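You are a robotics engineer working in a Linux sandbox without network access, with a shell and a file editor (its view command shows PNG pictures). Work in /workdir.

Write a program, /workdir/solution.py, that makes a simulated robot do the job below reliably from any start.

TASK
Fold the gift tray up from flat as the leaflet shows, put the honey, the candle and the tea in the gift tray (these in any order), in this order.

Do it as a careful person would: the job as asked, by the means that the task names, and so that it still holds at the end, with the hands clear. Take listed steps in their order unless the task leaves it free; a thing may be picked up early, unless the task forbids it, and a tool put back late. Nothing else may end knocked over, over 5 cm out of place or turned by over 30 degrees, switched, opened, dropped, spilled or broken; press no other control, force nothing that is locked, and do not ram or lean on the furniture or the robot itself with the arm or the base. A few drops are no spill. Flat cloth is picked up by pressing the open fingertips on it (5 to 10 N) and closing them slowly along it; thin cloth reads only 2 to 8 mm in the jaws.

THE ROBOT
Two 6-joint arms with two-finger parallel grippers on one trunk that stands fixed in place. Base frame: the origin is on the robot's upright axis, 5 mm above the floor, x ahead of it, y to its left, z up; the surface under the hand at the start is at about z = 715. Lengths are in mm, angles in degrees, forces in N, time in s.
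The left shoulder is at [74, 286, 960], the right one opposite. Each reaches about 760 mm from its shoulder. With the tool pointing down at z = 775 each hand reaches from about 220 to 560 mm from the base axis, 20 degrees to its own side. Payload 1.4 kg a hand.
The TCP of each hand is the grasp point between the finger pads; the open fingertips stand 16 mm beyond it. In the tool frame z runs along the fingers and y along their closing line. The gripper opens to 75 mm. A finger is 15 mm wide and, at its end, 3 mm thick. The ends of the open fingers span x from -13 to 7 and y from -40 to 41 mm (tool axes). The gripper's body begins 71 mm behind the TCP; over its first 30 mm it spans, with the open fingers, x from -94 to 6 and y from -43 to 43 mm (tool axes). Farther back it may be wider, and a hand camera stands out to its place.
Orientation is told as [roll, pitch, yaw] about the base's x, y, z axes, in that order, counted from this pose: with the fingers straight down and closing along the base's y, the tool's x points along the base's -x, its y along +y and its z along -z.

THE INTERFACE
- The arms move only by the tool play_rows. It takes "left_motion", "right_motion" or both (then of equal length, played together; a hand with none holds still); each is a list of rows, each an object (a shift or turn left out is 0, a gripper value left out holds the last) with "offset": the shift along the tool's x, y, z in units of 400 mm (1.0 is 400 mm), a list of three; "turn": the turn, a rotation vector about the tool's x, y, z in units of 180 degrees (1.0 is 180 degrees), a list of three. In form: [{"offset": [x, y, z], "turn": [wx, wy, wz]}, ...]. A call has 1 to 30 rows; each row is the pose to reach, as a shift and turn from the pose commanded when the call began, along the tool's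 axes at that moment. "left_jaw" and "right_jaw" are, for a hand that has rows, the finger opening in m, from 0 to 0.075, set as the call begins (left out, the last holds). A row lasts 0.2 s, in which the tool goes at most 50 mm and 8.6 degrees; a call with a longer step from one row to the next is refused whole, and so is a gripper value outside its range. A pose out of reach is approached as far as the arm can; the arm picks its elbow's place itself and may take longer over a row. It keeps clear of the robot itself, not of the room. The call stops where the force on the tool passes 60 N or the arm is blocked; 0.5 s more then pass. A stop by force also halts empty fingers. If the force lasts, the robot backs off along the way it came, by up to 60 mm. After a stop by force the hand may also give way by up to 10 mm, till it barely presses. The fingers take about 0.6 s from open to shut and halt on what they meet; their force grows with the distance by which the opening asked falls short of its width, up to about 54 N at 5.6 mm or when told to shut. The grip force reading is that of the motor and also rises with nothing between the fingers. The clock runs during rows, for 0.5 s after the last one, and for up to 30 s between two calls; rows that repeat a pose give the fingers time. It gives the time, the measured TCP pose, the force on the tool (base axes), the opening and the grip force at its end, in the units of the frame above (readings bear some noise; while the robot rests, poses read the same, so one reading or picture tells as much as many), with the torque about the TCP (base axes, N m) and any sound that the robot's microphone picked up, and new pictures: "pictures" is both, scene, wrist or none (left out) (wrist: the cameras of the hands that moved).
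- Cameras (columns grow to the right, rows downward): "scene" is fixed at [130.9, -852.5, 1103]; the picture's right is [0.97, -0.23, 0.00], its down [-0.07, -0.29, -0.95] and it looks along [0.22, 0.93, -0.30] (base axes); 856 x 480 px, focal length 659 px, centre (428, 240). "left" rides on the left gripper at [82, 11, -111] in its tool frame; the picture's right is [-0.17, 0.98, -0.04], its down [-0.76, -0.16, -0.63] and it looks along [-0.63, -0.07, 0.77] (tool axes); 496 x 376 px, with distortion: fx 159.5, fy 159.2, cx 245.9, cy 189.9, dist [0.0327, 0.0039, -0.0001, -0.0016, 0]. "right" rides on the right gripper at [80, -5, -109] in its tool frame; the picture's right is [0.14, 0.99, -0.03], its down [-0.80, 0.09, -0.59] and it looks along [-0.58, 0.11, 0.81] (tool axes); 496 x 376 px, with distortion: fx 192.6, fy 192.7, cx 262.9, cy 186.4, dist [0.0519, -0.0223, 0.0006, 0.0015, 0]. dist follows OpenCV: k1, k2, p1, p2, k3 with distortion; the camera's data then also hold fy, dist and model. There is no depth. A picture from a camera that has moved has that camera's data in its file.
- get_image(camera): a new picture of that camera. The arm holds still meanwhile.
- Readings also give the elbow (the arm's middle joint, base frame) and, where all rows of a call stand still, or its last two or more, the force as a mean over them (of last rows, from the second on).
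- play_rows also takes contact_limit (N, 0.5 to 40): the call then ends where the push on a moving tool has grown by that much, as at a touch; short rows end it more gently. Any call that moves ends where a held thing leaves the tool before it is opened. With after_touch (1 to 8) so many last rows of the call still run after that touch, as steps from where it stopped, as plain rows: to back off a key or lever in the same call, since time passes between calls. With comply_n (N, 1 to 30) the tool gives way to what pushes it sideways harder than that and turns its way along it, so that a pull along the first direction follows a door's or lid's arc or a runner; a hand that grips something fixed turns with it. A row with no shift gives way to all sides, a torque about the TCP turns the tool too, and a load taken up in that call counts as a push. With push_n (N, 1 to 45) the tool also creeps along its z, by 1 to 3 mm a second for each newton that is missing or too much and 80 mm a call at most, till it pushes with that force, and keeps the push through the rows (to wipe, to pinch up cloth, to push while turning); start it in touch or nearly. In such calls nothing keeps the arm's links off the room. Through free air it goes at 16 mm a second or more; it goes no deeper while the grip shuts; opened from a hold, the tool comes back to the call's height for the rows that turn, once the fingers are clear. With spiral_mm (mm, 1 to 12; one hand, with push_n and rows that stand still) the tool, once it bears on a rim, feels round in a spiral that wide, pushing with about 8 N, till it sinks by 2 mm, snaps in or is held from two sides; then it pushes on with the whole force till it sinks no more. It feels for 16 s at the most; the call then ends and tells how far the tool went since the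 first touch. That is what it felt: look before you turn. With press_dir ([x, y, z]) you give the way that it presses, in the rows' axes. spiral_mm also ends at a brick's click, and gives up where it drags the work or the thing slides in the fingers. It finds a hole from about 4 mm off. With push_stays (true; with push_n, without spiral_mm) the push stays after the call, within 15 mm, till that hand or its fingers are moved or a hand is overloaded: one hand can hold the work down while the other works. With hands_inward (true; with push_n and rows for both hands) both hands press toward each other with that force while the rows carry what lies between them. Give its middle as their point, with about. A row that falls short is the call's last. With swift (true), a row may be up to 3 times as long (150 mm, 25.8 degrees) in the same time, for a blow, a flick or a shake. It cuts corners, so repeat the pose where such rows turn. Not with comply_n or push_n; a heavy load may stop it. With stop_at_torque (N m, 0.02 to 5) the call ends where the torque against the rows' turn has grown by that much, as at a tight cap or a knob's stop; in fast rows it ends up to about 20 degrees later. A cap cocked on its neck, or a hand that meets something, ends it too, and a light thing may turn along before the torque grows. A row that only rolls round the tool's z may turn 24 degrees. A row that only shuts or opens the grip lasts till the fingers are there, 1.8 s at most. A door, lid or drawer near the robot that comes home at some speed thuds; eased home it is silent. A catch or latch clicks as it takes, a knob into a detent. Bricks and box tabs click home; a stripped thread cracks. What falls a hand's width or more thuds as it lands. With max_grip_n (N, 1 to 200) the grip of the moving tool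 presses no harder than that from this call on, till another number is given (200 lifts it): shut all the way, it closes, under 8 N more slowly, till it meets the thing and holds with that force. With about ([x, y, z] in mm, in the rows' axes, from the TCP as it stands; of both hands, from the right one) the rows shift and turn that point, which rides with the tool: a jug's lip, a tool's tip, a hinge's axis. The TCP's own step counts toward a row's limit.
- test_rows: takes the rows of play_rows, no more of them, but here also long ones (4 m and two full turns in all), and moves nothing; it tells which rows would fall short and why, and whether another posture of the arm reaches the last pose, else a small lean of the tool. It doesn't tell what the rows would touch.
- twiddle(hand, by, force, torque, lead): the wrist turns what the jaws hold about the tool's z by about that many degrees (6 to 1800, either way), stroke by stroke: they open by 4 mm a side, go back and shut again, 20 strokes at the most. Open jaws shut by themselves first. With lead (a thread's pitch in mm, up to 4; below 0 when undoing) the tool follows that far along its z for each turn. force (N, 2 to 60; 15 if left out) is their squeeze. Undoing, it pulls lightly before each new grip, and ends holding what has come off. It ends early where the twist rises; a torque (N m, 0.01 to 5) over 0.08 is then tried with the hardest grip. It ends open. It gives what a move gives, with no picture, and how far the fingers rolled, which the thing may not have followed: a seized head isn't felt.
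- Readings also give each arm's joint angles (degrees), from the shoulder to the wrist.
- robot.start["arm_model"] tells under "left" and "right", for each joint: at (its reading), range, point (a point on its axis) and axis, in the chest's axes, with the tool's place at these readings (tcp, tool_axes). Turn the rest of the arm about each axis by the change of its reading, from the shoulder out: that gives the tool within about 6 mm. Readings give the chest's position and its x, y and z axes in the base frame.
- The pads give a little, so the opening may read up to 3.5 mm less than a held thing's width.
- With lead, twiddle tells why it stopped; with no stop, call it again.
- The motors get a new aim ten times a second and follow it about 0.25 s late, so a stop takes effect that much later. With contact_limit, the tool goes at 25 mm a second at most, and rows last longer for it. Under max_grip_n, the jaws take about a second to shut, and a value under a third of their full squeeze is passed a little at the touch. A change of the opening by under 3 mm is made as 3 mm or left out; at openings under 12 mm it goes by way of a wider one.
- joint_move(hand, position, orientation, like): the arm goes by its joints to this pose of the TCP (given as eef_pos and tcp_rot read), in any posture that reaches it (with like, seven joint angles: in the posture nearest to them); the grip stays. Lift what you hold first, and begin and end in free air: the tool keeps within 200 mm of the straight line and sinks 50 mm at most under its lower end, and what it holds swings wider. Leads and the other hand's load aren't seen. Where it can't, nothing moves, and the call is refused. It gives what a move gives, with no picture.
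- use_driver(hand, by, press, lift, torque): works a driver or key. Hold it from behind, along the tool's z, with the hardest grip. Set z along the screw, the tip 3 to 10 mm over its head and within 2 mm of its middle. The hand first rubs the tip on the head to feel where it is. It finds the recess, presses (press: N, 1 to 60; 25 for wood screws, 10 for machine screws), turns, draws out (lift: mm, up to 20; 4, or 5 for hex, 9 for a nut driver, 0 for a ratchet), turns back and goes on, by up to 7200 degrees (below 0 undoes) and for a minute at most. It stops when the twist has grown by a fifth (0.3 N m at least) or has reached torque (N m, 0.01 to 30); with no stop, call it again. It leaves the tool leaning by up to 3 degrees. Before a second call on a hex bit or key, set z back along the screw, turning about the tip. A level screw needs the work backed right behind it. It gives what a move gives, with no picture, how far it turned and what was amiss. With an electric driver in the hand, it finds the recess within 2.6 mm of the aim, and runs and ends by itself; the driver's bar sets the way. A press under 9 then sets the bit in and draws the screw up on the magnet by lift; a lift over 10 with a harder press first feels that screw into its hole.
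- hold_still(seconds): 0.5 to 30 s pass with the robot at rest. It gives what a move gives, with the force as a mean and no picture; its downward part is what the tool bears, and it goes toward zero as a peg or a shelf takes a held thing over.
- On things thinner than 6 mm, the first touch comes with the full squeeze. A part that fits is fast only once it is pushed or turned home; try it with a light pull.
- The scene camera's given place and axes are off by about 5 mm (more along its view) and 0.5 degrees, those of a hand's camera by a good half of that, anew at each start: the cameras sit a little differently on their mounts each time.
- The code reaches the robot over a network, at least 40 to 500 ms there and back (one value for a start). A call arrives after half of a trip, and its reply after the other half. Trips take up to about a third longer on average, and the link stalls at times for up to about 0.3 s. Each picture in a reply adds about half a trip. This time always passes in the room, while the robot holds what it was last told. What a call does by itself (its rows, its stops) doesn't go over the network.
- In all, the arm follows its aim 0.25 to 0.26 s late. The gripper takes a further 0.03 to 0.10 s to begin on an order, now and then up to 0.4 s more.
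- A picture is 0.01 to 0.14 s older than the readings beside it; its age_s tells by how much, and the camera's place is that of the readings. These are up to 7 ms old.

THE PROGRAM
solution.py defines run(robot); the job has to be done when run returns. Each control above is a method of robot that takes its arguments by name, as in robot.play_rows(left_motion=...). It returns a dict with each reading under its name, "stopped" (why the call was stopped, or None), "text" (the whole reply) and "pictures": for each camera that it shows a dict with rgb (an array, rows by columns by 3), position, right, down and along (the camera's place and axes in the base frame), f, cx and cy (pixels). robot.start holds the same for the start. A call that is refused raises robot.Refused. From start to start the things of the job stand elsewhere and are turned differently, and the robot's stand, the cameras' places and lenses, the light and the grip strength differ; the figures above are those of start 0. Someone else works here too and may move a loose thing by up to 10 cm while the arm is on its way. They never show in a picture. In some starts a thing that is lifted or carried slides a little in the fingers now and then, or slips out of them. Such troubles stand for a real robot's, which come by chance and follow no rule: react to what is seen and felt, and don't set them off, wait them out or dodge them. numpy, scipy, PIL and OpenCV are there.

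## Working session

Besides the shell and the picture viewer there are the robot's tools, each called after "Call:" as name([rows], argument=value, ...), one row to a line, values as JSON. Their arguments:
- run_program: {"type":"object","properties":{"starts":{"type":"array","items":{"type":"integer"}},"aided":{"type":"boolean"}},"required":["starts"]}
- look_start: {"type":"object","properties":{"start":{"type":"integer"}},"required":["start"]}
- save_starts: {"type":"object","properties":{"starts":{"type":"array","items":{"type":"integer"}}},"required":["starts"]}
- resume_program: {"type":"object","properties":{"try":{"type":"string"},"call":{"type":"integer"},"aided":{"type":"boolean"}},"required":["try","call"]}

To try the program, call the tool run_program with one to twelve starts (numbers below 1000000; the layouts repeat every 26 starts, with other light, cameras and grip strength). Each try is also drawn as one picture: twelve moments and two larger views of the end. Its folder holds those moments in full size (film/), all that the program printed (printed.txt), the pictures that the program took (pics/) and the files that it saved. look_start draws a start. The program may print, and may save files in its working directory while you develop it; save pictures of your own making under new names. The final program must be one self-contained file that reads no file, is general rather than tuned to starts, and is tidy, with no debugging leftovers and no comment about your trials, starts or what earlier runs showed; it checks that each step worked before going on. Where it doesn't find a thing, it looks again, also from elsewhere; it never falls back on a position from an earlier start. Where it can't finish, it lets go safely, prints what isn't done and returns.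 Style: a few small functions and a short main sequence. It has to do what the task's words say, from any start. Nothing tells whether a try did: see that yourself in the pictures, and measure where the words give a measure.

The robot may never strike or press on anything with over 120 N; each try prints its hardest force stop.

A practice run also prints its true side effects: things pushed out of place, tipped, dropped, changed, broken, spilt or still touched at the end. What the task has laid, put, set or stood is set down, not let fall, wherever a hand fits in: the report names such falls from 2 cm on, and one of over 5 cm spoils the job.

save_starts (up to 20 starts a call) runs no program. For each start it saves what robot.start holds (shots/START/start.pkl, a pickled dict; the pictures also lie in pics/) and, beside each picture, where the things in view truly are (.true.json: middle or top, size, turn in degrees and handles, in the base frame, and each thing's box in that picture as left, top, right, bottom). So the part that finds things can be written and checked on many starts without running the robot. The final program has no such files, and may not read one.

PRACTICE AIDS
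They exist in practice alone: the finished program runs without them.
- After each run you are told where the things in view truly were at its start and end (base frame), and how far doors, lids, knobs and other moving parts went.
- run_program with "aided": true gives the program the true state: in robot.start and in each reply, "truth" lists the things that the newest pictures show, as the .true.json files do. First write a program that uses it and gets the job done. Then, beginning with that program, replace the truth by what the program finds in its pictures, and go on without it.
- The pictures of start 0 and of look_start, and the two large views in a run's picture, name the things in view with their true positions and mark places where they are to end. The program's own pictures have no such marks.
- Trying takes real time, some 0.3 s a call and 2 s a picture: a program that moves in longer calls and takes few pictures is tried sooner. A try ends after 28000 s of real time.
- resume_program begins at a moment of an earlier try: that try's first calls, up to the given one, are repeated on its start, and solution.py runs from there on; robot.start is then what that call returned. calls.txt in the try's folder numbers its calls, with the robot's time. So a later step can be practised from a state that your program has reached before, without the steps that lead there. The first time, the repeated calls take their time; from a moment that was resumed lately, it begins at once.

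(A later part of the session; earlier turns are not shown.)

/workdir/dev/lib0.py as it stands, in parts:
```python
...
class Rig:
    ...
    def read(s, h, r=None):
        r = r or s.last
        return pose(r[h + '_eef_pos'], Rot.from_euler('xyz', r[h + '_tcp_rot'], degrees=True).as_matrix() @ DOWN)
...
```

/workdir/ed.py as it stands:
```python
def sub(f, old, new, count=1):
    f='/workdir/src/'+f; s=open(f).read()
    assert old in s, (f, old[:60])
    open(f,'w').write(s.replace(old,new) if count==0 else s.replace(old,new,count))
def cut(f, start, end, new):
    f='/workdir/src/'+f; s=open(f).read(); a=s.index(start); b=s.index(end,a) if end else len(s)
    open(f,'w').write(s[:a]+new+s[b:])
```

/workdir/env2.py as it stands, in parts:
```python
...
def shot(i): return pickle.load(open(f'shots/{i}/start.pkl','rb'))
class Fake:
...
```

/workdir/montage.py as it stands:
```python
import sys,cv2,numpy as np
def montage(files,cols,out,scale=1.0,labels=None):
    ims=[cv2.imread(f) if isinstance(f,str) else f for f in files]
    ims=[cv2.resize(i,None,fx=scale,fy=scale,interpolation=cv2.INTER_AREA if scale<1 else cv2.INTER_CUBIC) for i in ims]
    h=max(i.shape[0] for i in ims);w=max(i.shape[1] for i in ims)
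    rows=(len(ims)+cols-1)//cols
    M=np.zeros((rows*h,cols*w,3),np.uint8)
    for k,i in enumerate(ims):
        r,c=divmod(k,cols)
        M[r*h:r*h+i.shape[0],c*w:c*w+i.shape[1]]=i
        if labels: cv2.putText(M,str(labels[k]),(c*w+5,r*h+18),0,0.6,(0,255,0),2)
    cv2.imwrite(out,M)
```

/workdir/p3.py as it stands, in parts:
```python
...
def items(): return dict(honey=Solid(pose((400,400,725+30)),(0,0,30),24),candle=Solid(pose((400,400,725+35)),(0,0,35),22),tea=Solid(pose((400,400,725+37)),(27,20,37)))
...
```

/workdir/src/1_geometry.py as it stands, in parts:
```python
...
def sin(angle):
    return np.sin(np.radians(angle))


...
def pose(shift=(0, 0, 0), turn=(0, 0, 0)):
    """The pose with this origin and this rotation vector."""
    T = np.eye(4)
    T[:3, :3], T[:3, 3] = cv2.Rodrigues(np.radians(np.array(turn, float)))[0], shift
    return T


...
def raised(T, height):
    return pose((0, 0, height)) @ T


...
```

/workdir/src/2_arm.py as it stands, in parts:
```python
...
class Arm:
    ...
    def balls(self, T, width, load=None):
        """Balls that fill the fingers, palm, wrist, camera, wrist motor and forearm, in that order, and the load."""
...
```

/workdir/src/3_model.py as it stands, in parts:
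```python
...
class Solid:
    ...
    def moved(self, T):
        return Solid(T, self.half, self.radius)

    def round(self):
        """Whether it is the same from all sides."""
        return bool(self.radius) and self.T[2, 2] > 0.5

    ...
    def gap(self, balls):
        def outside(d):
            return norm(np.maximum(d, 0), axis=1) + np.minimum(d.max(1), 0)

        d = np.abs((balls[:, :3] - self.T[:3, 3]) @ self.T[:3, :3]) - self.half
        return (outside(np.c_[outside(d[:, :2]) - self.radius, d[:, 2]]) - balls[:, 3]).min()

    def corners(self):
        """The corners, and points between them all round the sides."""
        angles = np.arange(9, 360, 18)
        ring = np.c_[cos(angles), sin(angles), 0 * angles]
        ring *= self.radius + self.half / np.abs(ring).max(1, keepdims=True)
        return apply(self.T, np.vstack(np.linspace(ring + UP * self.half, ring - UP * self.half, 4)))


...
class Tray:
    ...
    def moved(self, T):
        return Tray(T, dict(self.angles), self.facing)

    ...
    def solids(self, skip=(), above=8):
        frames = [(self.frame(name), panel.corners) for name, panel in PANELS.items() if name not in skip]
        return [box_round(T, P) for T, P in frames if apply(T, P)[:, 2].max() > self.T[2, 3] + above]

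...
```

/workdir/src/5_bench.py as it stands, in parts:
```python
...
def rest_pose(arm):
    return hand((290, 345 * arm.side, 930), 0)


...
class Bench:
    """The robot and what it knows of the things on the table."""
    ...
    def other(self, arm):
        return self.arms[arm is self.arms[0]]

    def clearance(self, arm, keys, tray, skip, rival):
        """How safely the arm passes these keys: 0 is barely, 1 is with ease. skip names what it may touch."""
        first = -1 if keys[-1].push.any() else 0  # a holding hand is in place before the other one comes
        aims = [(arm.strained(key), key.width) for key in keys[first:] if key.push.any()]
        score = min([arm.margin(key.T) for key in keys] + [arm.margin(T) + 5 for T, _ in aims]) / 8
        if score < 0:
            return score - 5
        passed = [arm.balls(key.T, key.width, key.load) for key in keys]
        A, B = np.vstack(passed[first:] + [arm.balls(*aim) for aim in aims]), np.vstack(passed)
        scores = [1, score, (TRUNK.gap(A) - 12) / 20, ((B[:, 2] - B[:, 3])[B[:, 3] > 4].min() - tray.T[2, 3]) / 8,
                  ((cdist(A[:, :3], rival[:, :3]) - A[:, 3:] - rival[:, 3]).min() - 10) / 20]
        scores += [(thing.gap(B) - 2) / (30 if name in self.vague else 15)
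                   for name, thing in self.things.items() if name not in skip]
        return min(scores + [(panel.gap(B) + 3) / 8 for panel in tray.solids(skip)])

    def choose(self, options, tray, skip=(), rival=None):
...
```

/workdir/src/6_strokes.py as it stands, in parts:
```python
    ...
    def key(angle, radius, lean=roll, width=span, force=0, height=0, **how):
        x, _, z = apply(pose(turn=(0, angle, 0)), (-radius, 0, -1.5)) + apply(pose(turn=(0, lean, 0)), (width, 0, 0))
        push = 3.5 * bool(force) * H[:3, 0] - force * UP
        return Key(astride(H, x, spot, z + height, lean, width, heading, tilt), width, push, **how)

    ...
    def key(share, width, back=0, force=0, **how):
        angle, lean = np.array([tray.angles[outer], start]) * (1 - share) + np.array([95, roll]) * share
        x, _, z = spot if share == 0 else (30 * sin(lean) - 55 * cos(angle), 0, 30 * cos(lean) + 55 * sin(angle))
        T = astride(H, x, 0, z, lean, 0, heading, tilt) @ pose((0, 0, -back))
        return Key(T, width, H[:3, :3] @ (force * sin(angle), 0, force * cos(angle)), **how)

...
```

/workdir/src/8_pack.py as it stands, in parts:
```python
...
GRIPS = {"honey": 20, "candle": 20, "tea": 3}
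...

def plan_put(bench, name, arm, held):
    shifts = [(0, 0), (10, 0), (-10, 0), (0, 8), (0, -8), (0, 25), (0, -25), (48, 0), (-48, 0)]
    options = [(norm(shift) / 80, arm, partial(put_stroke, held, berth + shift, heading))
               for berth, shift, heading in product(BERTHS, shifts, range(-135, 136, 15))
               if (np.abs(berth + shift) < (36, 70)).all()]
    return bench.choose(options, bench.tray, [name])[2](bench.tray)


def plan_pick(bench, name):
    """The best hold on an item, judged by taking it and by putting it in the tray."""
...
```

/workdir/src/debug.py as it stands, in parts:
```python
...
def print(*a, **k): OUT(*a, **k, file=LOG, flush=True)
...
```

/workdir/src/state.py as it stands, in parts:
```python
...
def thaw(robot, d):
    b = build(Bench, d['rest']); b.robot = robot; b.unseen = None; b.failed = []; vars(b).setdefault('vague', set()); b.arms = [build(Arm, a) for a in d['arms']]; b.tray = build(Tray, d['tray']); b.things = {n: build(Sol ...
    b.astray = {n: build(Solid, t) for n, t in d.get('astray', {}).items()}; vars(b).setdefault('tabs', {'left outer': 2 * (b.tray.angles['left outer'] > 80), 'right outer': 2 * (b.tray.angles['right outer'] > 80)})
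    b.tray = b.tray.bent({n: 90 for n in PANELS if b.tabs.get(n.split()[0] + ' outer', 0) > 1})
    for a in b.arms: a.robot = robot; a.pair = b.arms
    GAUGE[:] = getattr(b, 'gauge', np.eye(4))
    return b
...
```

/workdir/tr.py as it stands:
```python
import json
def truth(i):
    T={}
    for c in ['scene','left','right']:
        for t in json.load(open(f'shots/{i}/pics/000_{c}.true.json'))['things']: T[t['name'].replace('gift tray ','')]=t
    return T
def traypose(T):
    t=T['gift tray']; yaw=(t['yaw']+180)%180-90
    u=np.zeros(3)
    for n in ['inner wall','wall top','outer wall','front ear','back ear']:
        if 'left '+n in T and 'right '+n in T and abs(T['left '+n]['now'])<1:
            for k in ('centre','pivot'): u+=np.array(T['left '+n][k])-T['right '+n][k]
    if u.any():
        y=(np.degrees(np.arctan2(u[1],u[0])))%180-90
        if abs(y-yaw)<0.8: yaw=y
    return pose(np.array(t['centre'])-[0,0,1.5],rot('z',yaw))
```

```bash
cd /workdir && cat > p5.py <<'EOF'
exec(open('env2.py').read())
_choose=Bench.choose
def choose(*a,**k):
    global LAST; LAST=_choose(*a,**k); return LAST
Bench.choose=choose
rng=np.random.default_rng(int(sys.argv[2]) if len(sys.argv)>2 else 0)
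ALL={n:[] for n in GRIPS}
for i in eval(sys.argv[1]):
    t0=time.time(); b=thaw(Fake(shot(i)),pickle.load(open('/tmp/folded_%d.pkl'%i,'rb'))); todo=list(GRIPS); out=[str(i)]
    if len(sys.argv)>2: b.tray=b.tray.moved(b.tray.T@pose((*rng.normal(0,(8,15)),0),(0,0,rng.normal(0,5))))
    while todo:
        plans={n:plan_pick(b,n) for n in todo}; n=max(todo,key=lambda n:(min(plans[n][0],0.5),round(plans[n][2](b.tray)[0].T[2,2],2))); todo.remove(n); c,arm,s=plans[n]; held=s(b.tray)[3]
        del b.things[n]; keys=plan_put(b,n,arm,held); put=LAST[2]; o=b.other(arm); c2=b.clearance(arm,keys,b.tray,(),o.balls(rest_pose(o),0))
        placed=held.load.moved(raised(keys[3].T,2)@held.load.T); C=np.c_[placed.corners(),np.zeros(80)]
        gw=min(p.gap(C) for p in b.tray.solids()); gt=min([t.gap(C) for t in b.things.values()]+[40])
        H=np.vstack([arm.balls(k.T,k.width) for k in keys]); hw=min(p.gap(H) for p in b.tray.solids()); ht=min([t.gap(H) for t in b.things.values()]+[40])
        out.append('%s %.1f %d,%d %d w%d t%d hw%d ht%d'%(n[0],c2,*put.args[1],put.args[2],gw,gt,hw,ht)); ALL[n].append((gw,gt,hw,ht))
        b.things[n]=placed; b.vague.discard(n)
    if os.environ.get('V'): print(' | '.join(out),'%ds'%(time.time()-t0),flush=True)
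for n,a in ALL.items(): print(n,'min',np.min(a,0),'p25',np.percentile(a,25,axis=0),'mean',np.mean(a,0))
EOF
timeout 560 python3 p5.py "range(0,26)"
```

```text
honey min [13.4 20.   3.7 14.2] p25 [14.5 40.   5.2 22.6] mean [15.6 38.1  6.  33.4]
candle min [14.9 24.9  5.  17.4] p25 [15.9 40.   5.5 35.7] mean [16.9 38.   6.5 36.9]
tea min [ 4.9 15.   6.5 13.2] p25 [ 6.8 17.6  8.  17.1] mean [ 9.1 21.4 11.8 20.1]
```

```bash
cd /workdir && cat > /tmp/e1.py <<'EOF'
from ed import *
sub('8_pack.py','''def plan_put(bench, name, arm, held):
    shifts = [(0, 0), (10, 0), (-10, 0), (0, 8), (0, -8), (0, 25), (0, -25), (48, 0), (-48, 0)]
    options = [(norm(shift) / 80, arm, partial(put_stroke, held, berth + shift, heading))
''','''def plan_put(bench, name, arm, held):
    """The best way to a free berth; a box goes in square to the walls, so that its corners clear their rims."""
    shifts = [(0, 0), (10, 0), (-10, 0), (0, 8), (0, -8), (0, 25), (0, -25), (48, 0), (-48, 0)]
    askew = 0 if held.load.round() else 0.5
    options = [(norm(shift) / 80 + askew * abs(sin(2 * heading)), arm, partial(put_stroke, held, berth + shift, heading))
''')
EOF
PYTHONPATH=. python3 /tmp/e1.py; awk 'length>120' src/8_pack.py; V=1 timeout 560 python3 p5.py "range(0,26)"
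```

```text
    options = [(norm(shift) / 80 + askew * abs(sin(2 * heading)), arm, partial(put_stroke, held, berth + shift, heading))
0 | h 1.0 24,0 0 w18 t40 hw8 ht40 | c 1.0 -24,48 90 w20 t23 hw7 ht18 | t 0.9 -24,-64 90 w3 t23 hw8 ht15 1s
1 | c 1.0 -24,-48 0 w18 t40 hw9 ht40 | h 1.0 24,0 0 w18 t22 hw11 ht17 | t 0.9 -24,56 90 w9 t14 hw6 ht26 3s
2 | h 1.0 24,0 0 w16 t40 hw7 ht40 | t 1.0 -24,-56 -75 w4 t16 hw6 ht16 | c 0.9 -24,56 90 w15 t25 hw4 ht23 2s
3 | h 1.0 24,0 0 w18 t40 hw11 ht40 | c 1.0 -24,56 90 w17 t29 hw6 ht26 | t 1.0 -24,-56 -75 w4 t18 hw6 ht20 1s
4 | h 1.0 24,0 0 w18 t40 hw7 ht40 | c 1.0 -24,-64 90 w8 t34 hw5 ht17 | t 0.8 -24,56 -60 w4 t21 hw8 ht25 3s
5 | t 1.0 24,0 0 w19 t40 hw28 ht40 | h 0.8 -24,-56 -90 w16 t14 hw3 ht17 | c 0.9 -24,56 -45 w16 t15 hw9 ht15 6s
6 | h 1.0 24,0 0 w16 t40 hw7 ht40 | t 1.0 -24,-56 0 w13 t16 hw6 ht16 | c 1.0 -24,48 -15 w18 t20 hw8 ht18 5s
7 | c 1.0 24,0 0 w19 t40 hw27 ht40 | h 1.0 -14,-56 -90 w14 t21 hw6 ht24 | t 1.0 -24,56 0 w12 t18 hw5 ht18 7s
8 | h 1.0 -14,56 -90 w15 t40 hw5 ht40 | c 1.0 -24,-56 90 w16 t40 hw5 ht40 | t 0.7 24,0 -45 w7 t15 hw8 ht13 5s
9 | h 1.0 24,0 0 w18 t40 hw12 ht40 | c 1.0 -24,48 90 w19 t23 hw6 ht18 | t 1.0 -24,-64 90 w4 t24 hw9 ht16 2s
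10 | h 1.0 -24,48 0 w16 t40 hw8 ht40 | c 1.0 -24,-56 90 w16 t40 hw5 ht40 | t 0.9 34,0 0 w4 t17 hw17 ht23 1s
11 | c 1.0 -24,-56 90 w16 t40 hw5 ht40 | h 1.0 24,0 0 w18 t28 hw6 ht19 | t 1.0 -34,56 0 w5 t26 hw7 ht17 1s
12 | h 1.0 24,0 0 w17 t40 hw10 ht40 | t 1.0 -24,-56 -75 w7 t19 hw7 ht18 | c 1.0 -24,56 90 w17 t28 hw6 ht25 1s
13 | h 1.0 -24,48 0 w16 t40 hw8 ht40 | c 1.0 -24,-56 0 w18 t40 hw5 ht39 | t 1.0 34,0 0 w4 t18 hw14 ht27 1s
14 | h 1.0 -24,48 0 w18 t40 hw7 ht40 | c 1.0 24,0 0 w19 t23 hw18 ht19 | t 1.0 -24,-56 -75 w4 t19 hw6 ht20 1s
15 | h 1.0 24,0 0 w17 t40 hw11 ht40 | c 0.9 -24,-64 75 w8 t34 hw5 ht14 | t 1.0 -24,56 120 w6 t23 hw5 ht40 4s
16 | h 1.0 24,0 0 w18 t40 hw7 ht40 | c 1.0 -24,56 90 w16 t27 hw5 ht25 | t 1.0 -24,-56 -75 w9 t22 hw8 ht21 2s
17 | c 1.0 24,0 0 w20 t40 hw28 ht40 | t 1.0 -24,-56 90 w9 t16 hw6 ht17 | h 1.0 -14,56 90 w13 t21 hw7 ht26 4s
18 | h 1.0 24,0 0 w17 t40 hw7 ht40 | c 1.0 -24,56 90 w17 t28 hw6 ht25 | t 0.8 -24,-56 -90 w10 t14 hw7 ht25 3s
19 | h 0.9 -24,-56 75 w16 t40 hw4 ht40 | t 1.0 -24,56 0 w14 t40 hw6 ht40 | c 1.0 24,0 -15 w20 t21 hw8 ht17 3s
20 | h 1.0 24,0 0 w17 t40 hw25 ht40 | c 1.0 -24,56 90 w18 t29 hw7 ht22 | t 0.9 -24,-56 90 w10 t15 hw8 ht15 2s
21 | t 1.0 24,0 0 w15 t40 hw28 ht40 | h 0.8 -14,-56 -90 w13 t14 hw9 ht27 | c 0.9 -24,56 90 w15 t19 hw4 ht27 4s
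22 | c 1.0 24,0 0 w17 t40 hw28 ht40 | h 1.0 -14,-56 -90 w16 t21 hw5 ht23 | t 0.9 -24,56 90 w10 t15 hw7 ht25 2s
23 | h 1.0 24,0 0 w17 t40 hw18 ht40 | c 1.0 -24,56 90 w16 t26 hw5 ht25 | t 1.0 -24,-56 0 w14 t17 hw6 ht17 1s
24 | c 1.0 24,0 0 w20 t40 hw19 ht40 | h 0.9 -24,56 75 w16 t31 hw4 ht19 | t 1.0 -24,-56 -75 w6 t22 hw7 ht22 2s
25 | c 1.0 24,0 0 w19 t40 hw21 ht40 | h 0.9 -14,56 75 w13 t20 hw3 ht14 | t 1.0 -24,-56 -75 w7 t21 hw7 ht20 2s
honey min [13.4 14.3  3.7 15. ] p25 [16.2 23.9  6.4 25.1] mean [16.8 33.7  8.8 33.5]
candle min [ 8.2 15.8  4.3 15. ] p25 [16.3 24.3  5.3 18.8] mean [17.3 31.2 10.4 28.5]
tea min [ 3.9 14.5  5.3 13.2] p25 [ 4.9 16.8  6.5 17.5] mean [ 8.7 21.6  9.5 23.3]
```

```bash
cd /workdir && cp src_bak_0230/8_pack.py src/8_pack.py && cat > /tmp/e1.py <<'EOF'
from ed import *
sub('5_bench.py','''        return min(scores + [(panel.gap(B) + 3) / 8 for panel in tray.solids(skip)])
''','''        if any(key.load for key in keys):
            scores += [panel.gap(B[B[:, 3] == 0]) / 14 for panel in tray.solids(skip)]
        return min(scores + [(panel.gap(B) + 3) / 8 for panel in tray.solids(skip)])
''')
EOF
PYTHONPATH=. python3 /tmp/e1.py; diff -r src src_bak_0230; V=1 timeout 560 python3 p5.py "range(0,26)"
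```

```text
diff -r src/5_bench.py src_bak_0230/5_bench.py
47,48d46
<         if any(key.load for key in keys):
<             scores += [panel.gap(B[B[:, 3] == 0]) / 14 for panel in tray.solids(skip)]
0 | h 1.0 -24,56 -60 w15 t40 hw5 ht40 | c 1.0 -24,-56 0 w18 t40 hw5 ht40 | t 1.0 24,0 0 w14 t19 hw17 ht22 2s
1 | c 1.0 -24,56 -60 w15 t40 hw5 ht40 | h 1.0 -24,-56 45 w16 t40 hw7 ht22 | t 0.8 24,0 0 w11 t16 hw17 ht20 10s
2 | h 1.0 -24,56 -45 w14 t40 hw6 ht40 | c 1.0 -24,-56 45 w14 t40 hw7 ht34 | t 0.8 24,0 0 w11 t14 hw21 ht20 13s
3 | h 1.0 -24,56 -60 w15 t40 hw5 ht40 | c 1.0 -24,-56 -75 w17 t40 hw6 ht37 | t 0.9 24,0 105 w12 t15 hw6 ht18 4s
4 | h 1.0 -24,56 -60 w15 t40 hw5 ht40 | c 1.0 -24,-56 -60 w15 t40 hw6 ht40 | t 0.6 24,0 -60 w9 t21 hw5 ht11 9s
5 | t 1.0 24,0 0 w19 t40 hw28 ht40 | h 0.8 -24,-56 -90 w16 t14 hw3 ht17 | c 0.9 -24,56 -45 w16 t15 hw9 ht15 10s
6 | h 1.0 24,0 -135 w15 t40 hw8 ht40 | t 1.0 -24,-56 0 w13 t16 hw6 ht16 | c 0.9 -24,48 105 w18 t20 hw3 ht19 10s
7 | c 1.0 -24,56 45 w16 t40 hw5 ht40 | h 1.0 -24,-56 45 w14 t40 hw6 ht23 | t 0.9 24,0 75 w13 t15 hw6 ht17 9s
8 | h 1.0 -14,56 -90 w15 t40 hw5 ht40 | c 1.0 -24,-56 -60 w15 t40 hw5 ht40 | t 0.7 24,0 120 w9 t16 hw9 ht14 15s
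9 | h 1.0 -24,56 -60 w15 t40 hw5 ht40 | c 1.0 -24,-56 -60 w17 t40 hw7 ht40 | t 1.0 24,0 0 w14 t20 hw20 ht23 1s
10 | h 1.0 -24,56 -45 w14 t40 hw6 ht40 | c 1.0 -24,-56 -60 w16 t40 hw7 ht40 | t 1.0 24,0 0 w14 t17 hw20 ht21 1s
11 | c 1.0 -24,56 -60 w16 t40 hw6 ht40 | h 1.0 24,0 0 w18 t28 hw6 ht19 | t 0.8 -24,-56 15 w11 t19 hw6 ht14 7s
12 | h 1.0 -24,56 -45 w15 t40 hw6 ht40 | c 1.0 -24,-56 30 w16 t40 hw5 ht39 | t 1.0 24,0 105 w14 t17 hw7 ht17 3s
13 | h 1.0 -24,56 -45 w14 t40 hw6 ht40 | c 1.0 -24,-56 -75 w18 t40 hw6 ht40 | t 1.0 24,0 0 w14 t18 hw20 ht22 2s
14 | h 1.0 -24,56 -60 w15 t40 hw5 ht40 | c 1.0 -24,-56 -75 w17 t40 hw6 ht40 | t 0.9 24,0 105 w12 t15 hw6 ht20 5s
15 | h 1.0 -24,56 -45 w15 t40 hw6 ht40 | c 1.0 -24,-56 30 w16 t40 hw5 ht38 | t 1.0 24,0 0 w15 t19 hw16 ht22 1s
16 | h 1.0 -24,56 -60 w15 t40 hw5 ht40 | c 1.0 -24,-56 -60 w15 t40 hw5 ht40 | t 1.0 24,0 0 w15 t20 hw16 ht21 3s
17 | c 1.0 -24,56 45 w18 t40 hw6 ht40 | t 1.0 -24,-48 90 w17 t40 hw6 ht40 | h 0.7 24,8 0 w15 t12 hw8 ht17 22s
18 | h 1.0 -14,56 -135 w14 t40 hw5 ht40 | c 1.0 -24,-56 -90 w17 t40 hw6 ht40 | t 0.7 24,0 0 w12 t12 hw20 ht13 20s
19 | h 0.9 -24,-56 75 w16 t40 hw4 ht40 | c 1.0 -24,56 -60 w18 t40 hw8 ht35 | t 1.0 24,0 105 w14 t20 hw8 ht16 5s
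20 | h 1.0 24,0 -45 w17 t40 hw5 ht40 | c 1.0 -24,56 -60 w18 t29 hw8 ht30 | t 0.8 -24,-56 0 w12 t17 hw6 ht13 9s
21 | t 1.0 24,0 0 w15 t40 hw28 ht40 | h 0.8 -14,-56 -90 w13 t14 hw9 ht27 | c 0.9 -24,56 90 w15 t19 hw4 ht27 10s
22 | c 1.0 -24,56 135 w15 t40 hw5 ht40 | h 1.0 -24,-56 45 w15 t40 hw7 ht21 | t 0.9 24,0 0 w12 t16 hw22 ht21 4s
23 | h 1.0 24,0 -15 w17 t40 hw10 ht40 | t 1.0 -24,56 0 w14 t17 hw6 ht17 | c 1.0 -24,-56 45 w15 t26 hw8 ht25 3s
24 | c 1.0 -24,-56 105 w18 t40 hw5 ht40 | h 1.0 -24,56 -60 w16 t40 hw5 ht22 | t 1.0 24,0 105 w14 t17 hw7 ht16 2s
25 | c 1.0 -24,56 -60 w16 t40 hw5 ht40 | h 1.0 -24,-56 45 w13 t40 hw5 ht22 | t 0.9 24,0 0 w13 t15 hw17 ht20 2s
honey min [13.4 12.9  3.7 17.2] p25 [14.9 40.   5.2 22.9] mean [15.6 36.5  6.3 33.6]
candle min [14.9 15.8  3.9 15.4] p25 [15.9 40.   5.4 35.7] mean [17.  36.6  6.4 36.3]
tea min [ 9.2 12.3  5.9 11.5] p25 [12.5 16.1  6.7 17. ] mean [13.7 20.1 13.8 21. ]
```

```bash
cd /workdir && cat src/4_vision.py src/5_look.py
```

```text
# ---------------------------------------------------------------- seeing

CELL = 5
GRID = np.dstack(np.mgrid[50:900:CELL, -700:700:CELL])
JAR, CARTON = Solid(np.eye(4), (0, 0, 33), 23), Solid(np.eye(4), (27.5, 20, 37.5))


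def camera_pose(picture):
    T = pose(picture["position"])
    T[:3, :3] = Rotation.from_matrix(np.transpose([picture[k] for k in ("right", "down", "along")])).as_matrix()
    return T


def blur(image, sigma):
    return cv2.GaussianBlur(np.float32(image), (0, 0), sigma)


def ramp(value, low, high):
    return np.clip((value - low) / (high - low), 0, 1)


def redness(rgb):
    r, g, b = cv2.split(rgb)
    return (r - g - 0.7 * np.maximum(g - b, 0)) / (r + 80)


def greenness(rgb):
    r, g, b = cv2.split(rgb)
    return (g - np.maximum(r, b)) / (g + 80)


class View:
    """An undistorted picture from the pose T. covers hide parts of it; the patches tops are mostly table and card."""

    def __init__(self, picture, T, covers, tops):
        self.T = T
        self.K = np.array([[picture["f"], 0, picture["cx"] - 0.5],
                           [0, picture.get("fy", picture["f"]), picture["cy"] - 0.5], [0, 0, 1]])
        rgb, distortion = np.float32(picture["rgb"]), np.float64(picture.get("dist", [0] * 5))
        rgb = cv2.undistort(np.dstack([rgb, np.ones_like(rgb[..., 0])]), self.K, distortion)
        self.rgb, self.size = rgb[..., :3], np.array(rgb.shape[1::-1])
        self.hidden = np.maximum(rgb[..., 3] < 0.99, self.draw([(P, 1) for P in covers]))
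        self.sort_colours(tops)

    def sort_colours(self, tops):
        """Balance the colours so that the table is grey, then rate each pixel from 0 to 1 for each colour."""
        top = self.draw([(P, 1) for P in tops]) > self.hidden
        top |= top.sum() < 2000
        red = redness(self.rgb)
        table = top & (red < max(0.6 * np.percentile(red[top], 90), np.percentile(red[top], 10), 0.17))
        self.balanced = self.rgb * np.float32(65 / (1 + np.median(self.rgb[table], axis=0)))
        r, g, b = cv2.split(self.balanced)
        red = redness(self.balanced)
        self.red = ramp(red / np.median(np.r_[red[top & (red > 0.1)], [0.25] * 200]), 0.2, 0.8)
        self.green = ramp(greenness(self.rgb), 0.04, 0.1)
        self.yellow = ramp(((r + g) / 2 - b) / (g + 80), 0.12, 0.26) * (1 - self.red) * (1 - self.green)
        self.bright = ramp(g, 90, 125) * (1 - self.red)

    def colour_of(self, item):
        """The round items are yellow and the box is green."""
        return self.yellow if item.radius else self.green

    def pixels(self, P):
        return (P / np.maximum(P[..., 2:], 1)) @ self.K[:2].T

    def draw(self, shapes, scale=1):
        """Paint (convex body, value) pairs as the camera would see them, at 1 / scale of its size."""
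        size, M = self.size // scale, inv(self.T)
        canvas = np.zeros(3 * size[::-1], np.uint8)
        for points, value in shapes:
            P = apply(M, points)
            if P[:, 2].min() < 5:
                a, b = P[P[:, 2] >= 5][:, None], P[P[:, 2] < 5]
                P = np.vstack([a[:, 0], *(a + (b - a) * (a[..., 2:] - 5) / (a[..., 2:] - b[:, 2:]))])
            if len(P):
                corners = np.int32((self.pixels(P) + 0.5) * 24 / scale - 3.5)
                cv2.fillConvexPoly(canvas, cv2.convexHull(corners), int(255 * value), shift=3)
        return cv2.resize(canvas, size.tolist(), interpolation=cv2.INTER_AREA) / np.float32(255)

    def shows(self, points):
        """How far each point is in sight, from 0 to 1."""
        uv = np.float32(np.clip(self.pixels(apply(inv(self.T), points)), -9, 9999))
        return cv2.remap(np.float32(1 - self.hidden), uv[None], None, cv2.INTER_LINEAR)[0]

    def overhead(self, image, z):
        """The image laid out on the level z of the grid, and where that is in sight."""
        P = apply(inv(self.T), np.dstack([GRID, np.full(GRID.shape[:2], z)]))
        seen = np.float32(np.dstack([image * (1 - self.hidden), 1 - self.hidden]))
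        return cv2.remap(seen, np.float32(np.clip(self.pixels(P), -9, 9999)), None, cv2.INTER_LINEAR)


class Evidence:
    """What a view says about where a thing shows: not where it is hidden, nor where look-alikes are."""

    def __init__(self, view, seen, hidden, alike, maybe=0):
        self.view = view
        low = seen * (1 - view.hidden) * (1 - view.draw([(P, 1) for P in alike]))
        high = np.minimum(1, seen + maybe + view.hidden + view.draw([(P, 1) for P in hidden]))
        self.bounds = {s: [blur(cv2.resize(np.float32(b), (view.size // s).tolist(), interpolation=cv2.INTER_AREA), 1)
                           for b in (low, high)] for s in (1, 2, 4, 8)}

    def miss(self, shapes, scale):
        drawn = blur(self.view.draw(shapes, scale), 1)
        return (drawn - np.clip(drawn, *self.bounds[scale])).ravel()


def refine(miss, spread, scales):
    """The changes (mm or degrees, expected within spread) that make miss(changes, scale) least, coarse to fine."""
    x, prior = np.zeros(len(spread)), 6 / np.square(spread)
    for scale in scales:
        for _ in range(6):
            J = np.array([miss(x + d, scale) - miss(x - d, scale) for d in np.eye(len(x)) * scale / 2]) / scale
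            step = np.linalg.solve(J @ J.T + np.diag(prior), J @ miss(x, scale) + prior * x)
            x -= step
            if np.abs(step).max() < 0.25 * scale:
                break
    return x


def tray_miss(evidence, tray, scale):
    return evidence.miss(tray.shapes(evidence.view.T[:3, 3]), scale)


def best_tray(evidence, trays, scale):
    return min(trays, key=lambda tray: norm(tray_miss(evidence, tray, scale)))


def fit_tray(evidence, tray, spread, creases, scales):
    """Fit the tray's pose and the creases, each given with its spread."""
    def changed(x):
        return tray.moved(tray.T @ twist(x)).bent({n: tray.angles[n] + d for n, d in zip(creases, x[6:])})

    return changed(refine(lambda x, s: tray_miss(evidence, changed(x), s), [*spread, *creases.values()], scales))


def seek_creases(evidence, tray, name):
    """The likeliest angles of a panel that has been worked on and of those that hang on it."""
    if "outer" in name:
        grid = product(range(0, 101, 10), range(0, 91, 15), (0, 30, 60, 90, 110))
    elif "ear" in name:
        grid = product(range(-50, 125, 4))
    else:  # a hard crease bends a wall's ears back
        grid = [(a, b, b) for a in range(0, 105, 4) for b in range(0, -49 if a > 75 else -1, -8)]
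    return best_tray(evidence, (tray.bent(dict(zip(family(name), angles))) for angles in grid), 2)


def seek_tray(evidence, tray, reach, swivel):
    """The tray's likeliest place within this shift and turn."""
    shifts, turns = np.arange(-reach, reach + 1, 30), np.arange(-swivel, swivel + 1, 15)
    return best_tray(evidence, (tray.moved(tray.T @ pose((x, y, 0), (0, 0, a)))
                                for x, y, a in product(shifts, shifts, turns)), 8)


def misfit(view, shapes, miss):
    """The share of a thing's image and its near surround that disagrees with the picture."""
    drawn = view.draw(shapes, 2)
    in_sight = 1 - cv2.resize(np.float32(view.hidden), drawn.shape[::-1])
    return np.square(miss)[blur(drawn, 3).ravel() > 0.02].sum() / (1 + (drawn * in_sight).sum())


def tray_misfit(evidence, tray):
    return misfit(evidence.view, tray.shapes(evidence.view.T[:3, 3]), tray_miss(evidence, tray, 2))


def level(T):
    return pose(T[:3, 3], (0, 0, bearing(T[:3, 0])))


def mean_map(views, colour, heights):
    """How much of the colour the views show, on average, over each cell of the grid."""
    total = sum(view.overhead(colour(view), z) for view in views for z in heights) / len(heights)
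    return total[..., 0] / (total[..., 1] + 0.5)


def find_leaflet(views, tray):
    """The leaflet as a slab that leans back from its foot, the bright edge behind the tray."""
    card = [(Solid(tray.T, (120, 215, 0), 35).corners(), 1)]
    paper = mean_map(views, lambda view: view.bright + view.red * (1 - view.draw(card)), [tray.T[2, 3]])
    found = []
    for angle in range(-60, 61, 2):
        F = pose(tray.T[:3, 3], (0, 0, angle))
        P = apply(F, np.stack(np.mgrid[90:330:CELL, -550:550:CELL, 0:1], -1)[:, :, 0])
        cells = np.float32(P[..., 1::-1] - GRID[0, 0, ::-1]) / CELL
        turned = cv2.remap(np.float32(paper), cells, None, cv2.INTER_LINEAR)
        strip, side = cv2.blur(turned, (420 // CELL, 3)), cv2.blur(turned, (5, 9))
        ends = np.roll(side, 39, 1) + np.roll(side, -39, 1) - np.roll(side, 46, 1) - np.roll(side, -46, 1)
        score = (np.roll(strip, -2, 0) - np.roll(strip, 2, 0) + 0.2 * np.roll(ends, -5, 0))[4:-6, 50:-50]
        found.append((score.max(), angle, *P[4:-6, 50:-50].reshape(-1, 3)[score.argmax()]))
    _, angle, *foot = max(found)
    return Solid(pose(foot, (0, 0, angle)) @ pose(turn=(0, 36.7, 0)) @ pose((1, 0, 146)), (10, 218, 152))


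def look_alikes(item, others):
    return [thing.corners() for thing in others if thing.radius and item.radius]


def item_evidence(view, item, others):
    """An item shows its colour, or is bright where it is labelled or gleams."""
    bodies = [thing.corners() for thing in others]
    return Evidence(view, view.colour_of(item), bodies, look_alikes(item, others), view.bright)


def item_miss(evidence, item, scale):
    """All of the colour has to lie on the item and all of its top has to show it; its sides may be labelled or dark."""
    P = item.corners()
    whole, top = (evidence.miss([(points, 1)], scale) for points in (P, P[P[:, 2] > P[:, 2].max() - 5]))
    return np.minimum(whole, 0.3 * whole) + 0.7 * np.maximum(top, 0)


def fit_item(evidences, item, loose):
    """Fit an item's place and turn, and if loose the size of a standing one; gives the item and its misfit."""
    def changed(x):
        grown = np.r_[x, 0, 0, 0][3:6] / 2
        T = footing @ pose((x[0], x[1], grown[2]), (0, 0, 3 * x[2] * (not item.round()))) @ inv(footing) @ item.T
        return Solid(T, item.half + UP * grown, item.radius + grown[0]) if item.radius else Solid(T, item.half + grown)

    def miss(x, scale):
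        return np.concatenate([item_miss(e, changed(x), scale) for e in evidences]) / len(evidences) ** 0.5

    footing = item.footing()
    item = changed(refine(miss, (30, 30, 10, 2, 0.7, 3)[:6 if loose else 3], (4, 2, 1)))
    return item, np.median([misfit(e.view, [(item.corners(), 1)], item_miss(e, item, 2)) for e in evidences])


def plainness(views, item):
    """The share of an item that shows its own colour in these views."""
    masks = [view.draw([(item.corners(), 1)]) * (1 - view.hidden) for view in views]
    coloured = sum((mask * view.colour_of(item)).sum() for mask, view in zip(masks, views))
    return coloured / sum(mask.sum() for mask in masks)


def find_item(views, model, others, tray, limit):
    """An item like model that is none of the others and misfits by less than limit, or None.

    A new one stands upright and is of unknown size; one that has been seen before may lie on its side.
    """
    def colour(view):
        return view.colour_of(model) * (1 - view.draw([(P, 1) for P in look_alikes(model, others)]))

    def error(guess, scale=2):
        return sum(norm(item_miss(e, guess, scale)) ** 2 for e in evidences)

    def fitted(posture, foot):
        for _ in range(2):
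            guess = min((model.postures(pose(foot, (0, 0, a)))[posture] for a in range(0, 180, 20)), key=error)
            fit = fit_item(evidences, guess, new)
            foot = fit[0].footing()[:3, 3]
        return fit

    z, new = tray.T[2, 3], model in (JAR, CARTON)
    votes = mean_map(views, colour, z + np.array([20, 40, 55]))
    score = (blur(votes, 2) - 2 * blur(votes, 14)) * (norm(GRID, axis=2) < 850)
    for _ in range(4):
        cell = np.unravel_index(score.argmax(), score.shape)
        body = model.postures(pose((*GRID[cell], z)))[0].corners()
        evidences = [item_evidence(view, model, others) for view in views if view.shows(body).mean() > 0.6]
        if score[cell] > (0.2 if new else 0.08) and evidences:
            fits = [fitted(posture, (*GRID[cell], z)) for posture in range(1 if new else 2 if model.radius else 3)]
            item, share = min(fits, key=lambda fit: error(fit[0], 1))
            sized = np.abs(item.half - model.half).max() * new < 10 and abs(item.radius - model.radius) < 6
            if share < limit and sized:
                return item
        score[norm(GRID - GRID[cell], axis=2) < 50] = 0
    return None


# ---------------------------------------------------------------- looking

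# Where the left hand looks at the blank from (x, y, height, heading, lean); the right one mirrors it.
STATIONS = [(0, 150, 190, 0, 0, 0), (-20, 230, 150, 50, 0, 10), (40, 110, 115, 0, -15, 25),
            (-30, 140, 115, -45, 0, -15), (-20, 110, 115, -90, 25, 0), (30, 50, 115, -90, -30, 10),
            (20, 60, 110, -10, 0, 0)]
ERROR_SPREAD = np.r_[[3] * 6, 3, 3, 3, 1, 1, 1, 2.5, 2.5, 6, 0.4, 0.4, 0.4]
ROUGH = (40, 40, 25, 5, 5, 15)


def sight_blank(bench, view, reach, swivel):
    """The flat blank as this view alone places it, or None."""
    evidence = bench.tray_evidence(view)
    tray = fit_tray(evidence, seek_tray(evidence, bench.tray, reach, swivel), ROUGH, {}, (8, 4, 2))
    tray = best_tray(evidence, [Tray(tray.T, facing=facing) for facing in (1, -1)], 2)
    tray = fit_tray(evidence, tray, ROUGH, {}, (1,))
    fits = tray_misfit(evidence, tray) < 0.06 and view.shows(tray.rim()).mean() > 0.2
    return tray if fits else None


def calibrate(bench, sights):
    """Solve for both arms' errors and the blank's pose from (arm, joints, view, blank as seen)."""
    def errors(x, arm):
        return x[:18] if arm is bench.arms[0] else x[18:36]

    def placed(x):
        return pose(x[36:39], (0, 0, x[39]))

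    def miss(x):
        misses = [view.pixels(apply(inv(arm.eye(q, errors(x, arm))) @ placed(x), P)) - uv
                  for arm, q, view, P, uv in marks]
        return np.r_[x[:36] * 2 / np.tile(ERROR_SPREAD, 2), np.vstack(misses).ravel()]

    marks, rim = [], Tray(np.eye(4)).rim()[::9]
    for arm, q, view, seen in sights:
        P = rim[view.shows(apply(view.T @ seen, rim)) > 0.5]
        marks.append((arm, q, view, P, view.pixels(apply(seen, P))))
    guess = np.r_[bench.arms[0].error, bench.arms[1].error, bench.tray.T[:3, 3], bearing(bench.tray.T[:3, 0])]
    result = least_squares(miss, guess, max_nfev=12)
    for arm in bench.arms:
        arm.error = errors(result.x, arm)
    bench.tray = bench.tray.moved(placed(result.x))
    for _, _, view, seen in sights:
        view.T = bench.tray.T @ inv(seen)
    return np.sqrt(np.mean(result.fun ** 2))


def find_blank(bench):
    """Find the blank and the leaflet roughly, from the first pictures or else from higher up."""
    for camera, spot in [("left", None), ("scene", None), ("right", None), ("left", 100), ("right", -100)]:
        if spot:
            arm = bench.arms[camera == "right"]
            bench.park(bench.other(arm))
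            bench.hover(arm, (340, spot, 720), 220)
        view = bench.view(camera)
        tray = sight_blank(bench, view, 210, 60)
        if tray:
            bench.tray = tray.moved(level(tray.T))
            view.T = bench.tray.T @ inv(tray.T) @ view.T
            view.sort_colours(bench.tops())
            bench.things["leaflet"] = find_leaflet([view, bench.view("scene")], bench.tray)
            return
    raise Setback("the flat tray is not in sight")


def survey(bench):
    """Look at the blank from all stations: this gives the arms' errors and where everything stands."""
    bench.things.clear()
    find_blank(bench)
    sights, facings = [], []
    for arm in bench.arms:
        bench.park(bench.other(arm))
        for x, y, height, heading, *lean in STATIONS:
            spot = bench.tray.T[:3, 3] + (x, y * arm.side, 0)
            bench.hover(arm, spot, height, heading * arm.side, np.multiply(lean, (1, arm.side)))
            view = bench.view(arm.name)
            tray = sight_blank(bench, view, 30, 0)
            if tray:
                sights.append((arm, arm.q, view, inv(view.T) @ tray.T))
                facings.append(tray.facing)
                calibrate(bench, sights)
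        if sum(sight[0] is arm for sight in sights) < 4 or calibrate(bench, sights) > 3:
            raise Setback("the views of the flat tray do not agree")
    bench.tray.facing = 1 if sum(facings) > 0 else -1
    views = [sight[2] for sight in sights] + [bench.view("scene")]
    bench.things["leaflet"] = find_leaflet(views, bench.tray)
    find_items(bench, views)
    ahead = level(bench.things["leaflet"].T)[:3, 0]
    on_table = np.vstack([bench.tray.rim()] + [thing.corners() for thing in bench.things.values()])
    bench.brink = np.r_[ahead, -(on_table @ ahead).min()]


def find_items(bench, views):
    """Find each item roughly, then again with its neighbours known. The candle is the plainer and slimmer jar."""
    def waxiness(jar):
        return plainness(views, jar) * jar.half[2] / jar.radius

    for limit, (name, model) in product((0.3, 0.12), (("tea", CARTON), ("candle", JAR), ("honey", JAR))):
        bench.things.pop(name, None)
        bench.things[name] = search(bench, model, views, limit)
    jars = bench.things["honey"], bench.things["candle"]
    bench.things["honey"], bench.things["candle"] = sorted(jars, key=waxiness)


def search(bench, model, views, limit=0.15):
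    """Find an item in these views, looking from more places as long as it is missing."""
    for (x, y, heading), side in product(((330, 480, 10), (480, 280, 0), (330, 330, 40), (400, 20, 40)), (1, -1)):
        item = find_item(views, model, list(bench.things.values()), bench.tray, limit)
        if item:
            return item
        arm = bench.arms[side < 0]
        bench.park(bench.other(arm))
        bench.hover(arm, np.array([x, y * side, bench.tray.T[2, 3]]), 170, heading * side)
        views.append(bench.view(arm.name))
    raise Setback("an item is not in sight")


def track(bench, arm, worked=None, load=None):
    """Refit the tray to what the hand's camera sees now; worked names a panel that has been moved."""
    evidence = bench.tray_evidence(bench.view(arm.name, load=load))
    for reach in (0, 30, 120):
        tray = seek_tray(evidence, bench.tray, reach, reach // 4)
        for _ in range(2 if worked else 0):
            tray = fit_tray(evidence, seek_creases(evidence, tray, worked), (15, 15, 1, 0.3, 0.3, 6), {}, (4,))
        creases = {name: 8 if worked and name in family(worked) else 3
                   for name, angle in tray.angles.items() if angle % 90 or name == worked and name in WALLS}
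        tray = fit_tray(evidence, tray, (15, 15, 1.5, 0.5, 0.5, 6), creases, (4, 2, 1))
        if tray_misfit(evidence, tray) < 0.08 + 0.08 * bool(bench.astray and not load):
            bench.tray = tray.moved(level(tray.T)).bent({n: max(0, tray.angles[n]) for n in PANELS if "ear" not in n})
            return
    raise Setback("the tray does not look as expected")


def inspect(bench, arm, worked=None):
    """Look at the tray from above, over the panel that has been worked on, and from higher up if need be."""
    tray = bench.tray
    spot = apply(inv(tray.T), tray.hinge(worked)[:3, 3]) * (0.5, 0.8, 0) if worked else (0, 30 * arm.side, 0)
    for height, turn in ((130, 0), (180, 30), (180, -30)):
        bench.hover(arm, apply(tray.T, spot), height, bearing(tray.T[:3, 0]) + turn)
        with suppress(Setback):
            return track(bench, arm, worked)
        bench.park(bench.other(arm))
    raise Setback("the tray does not look as expected")
```

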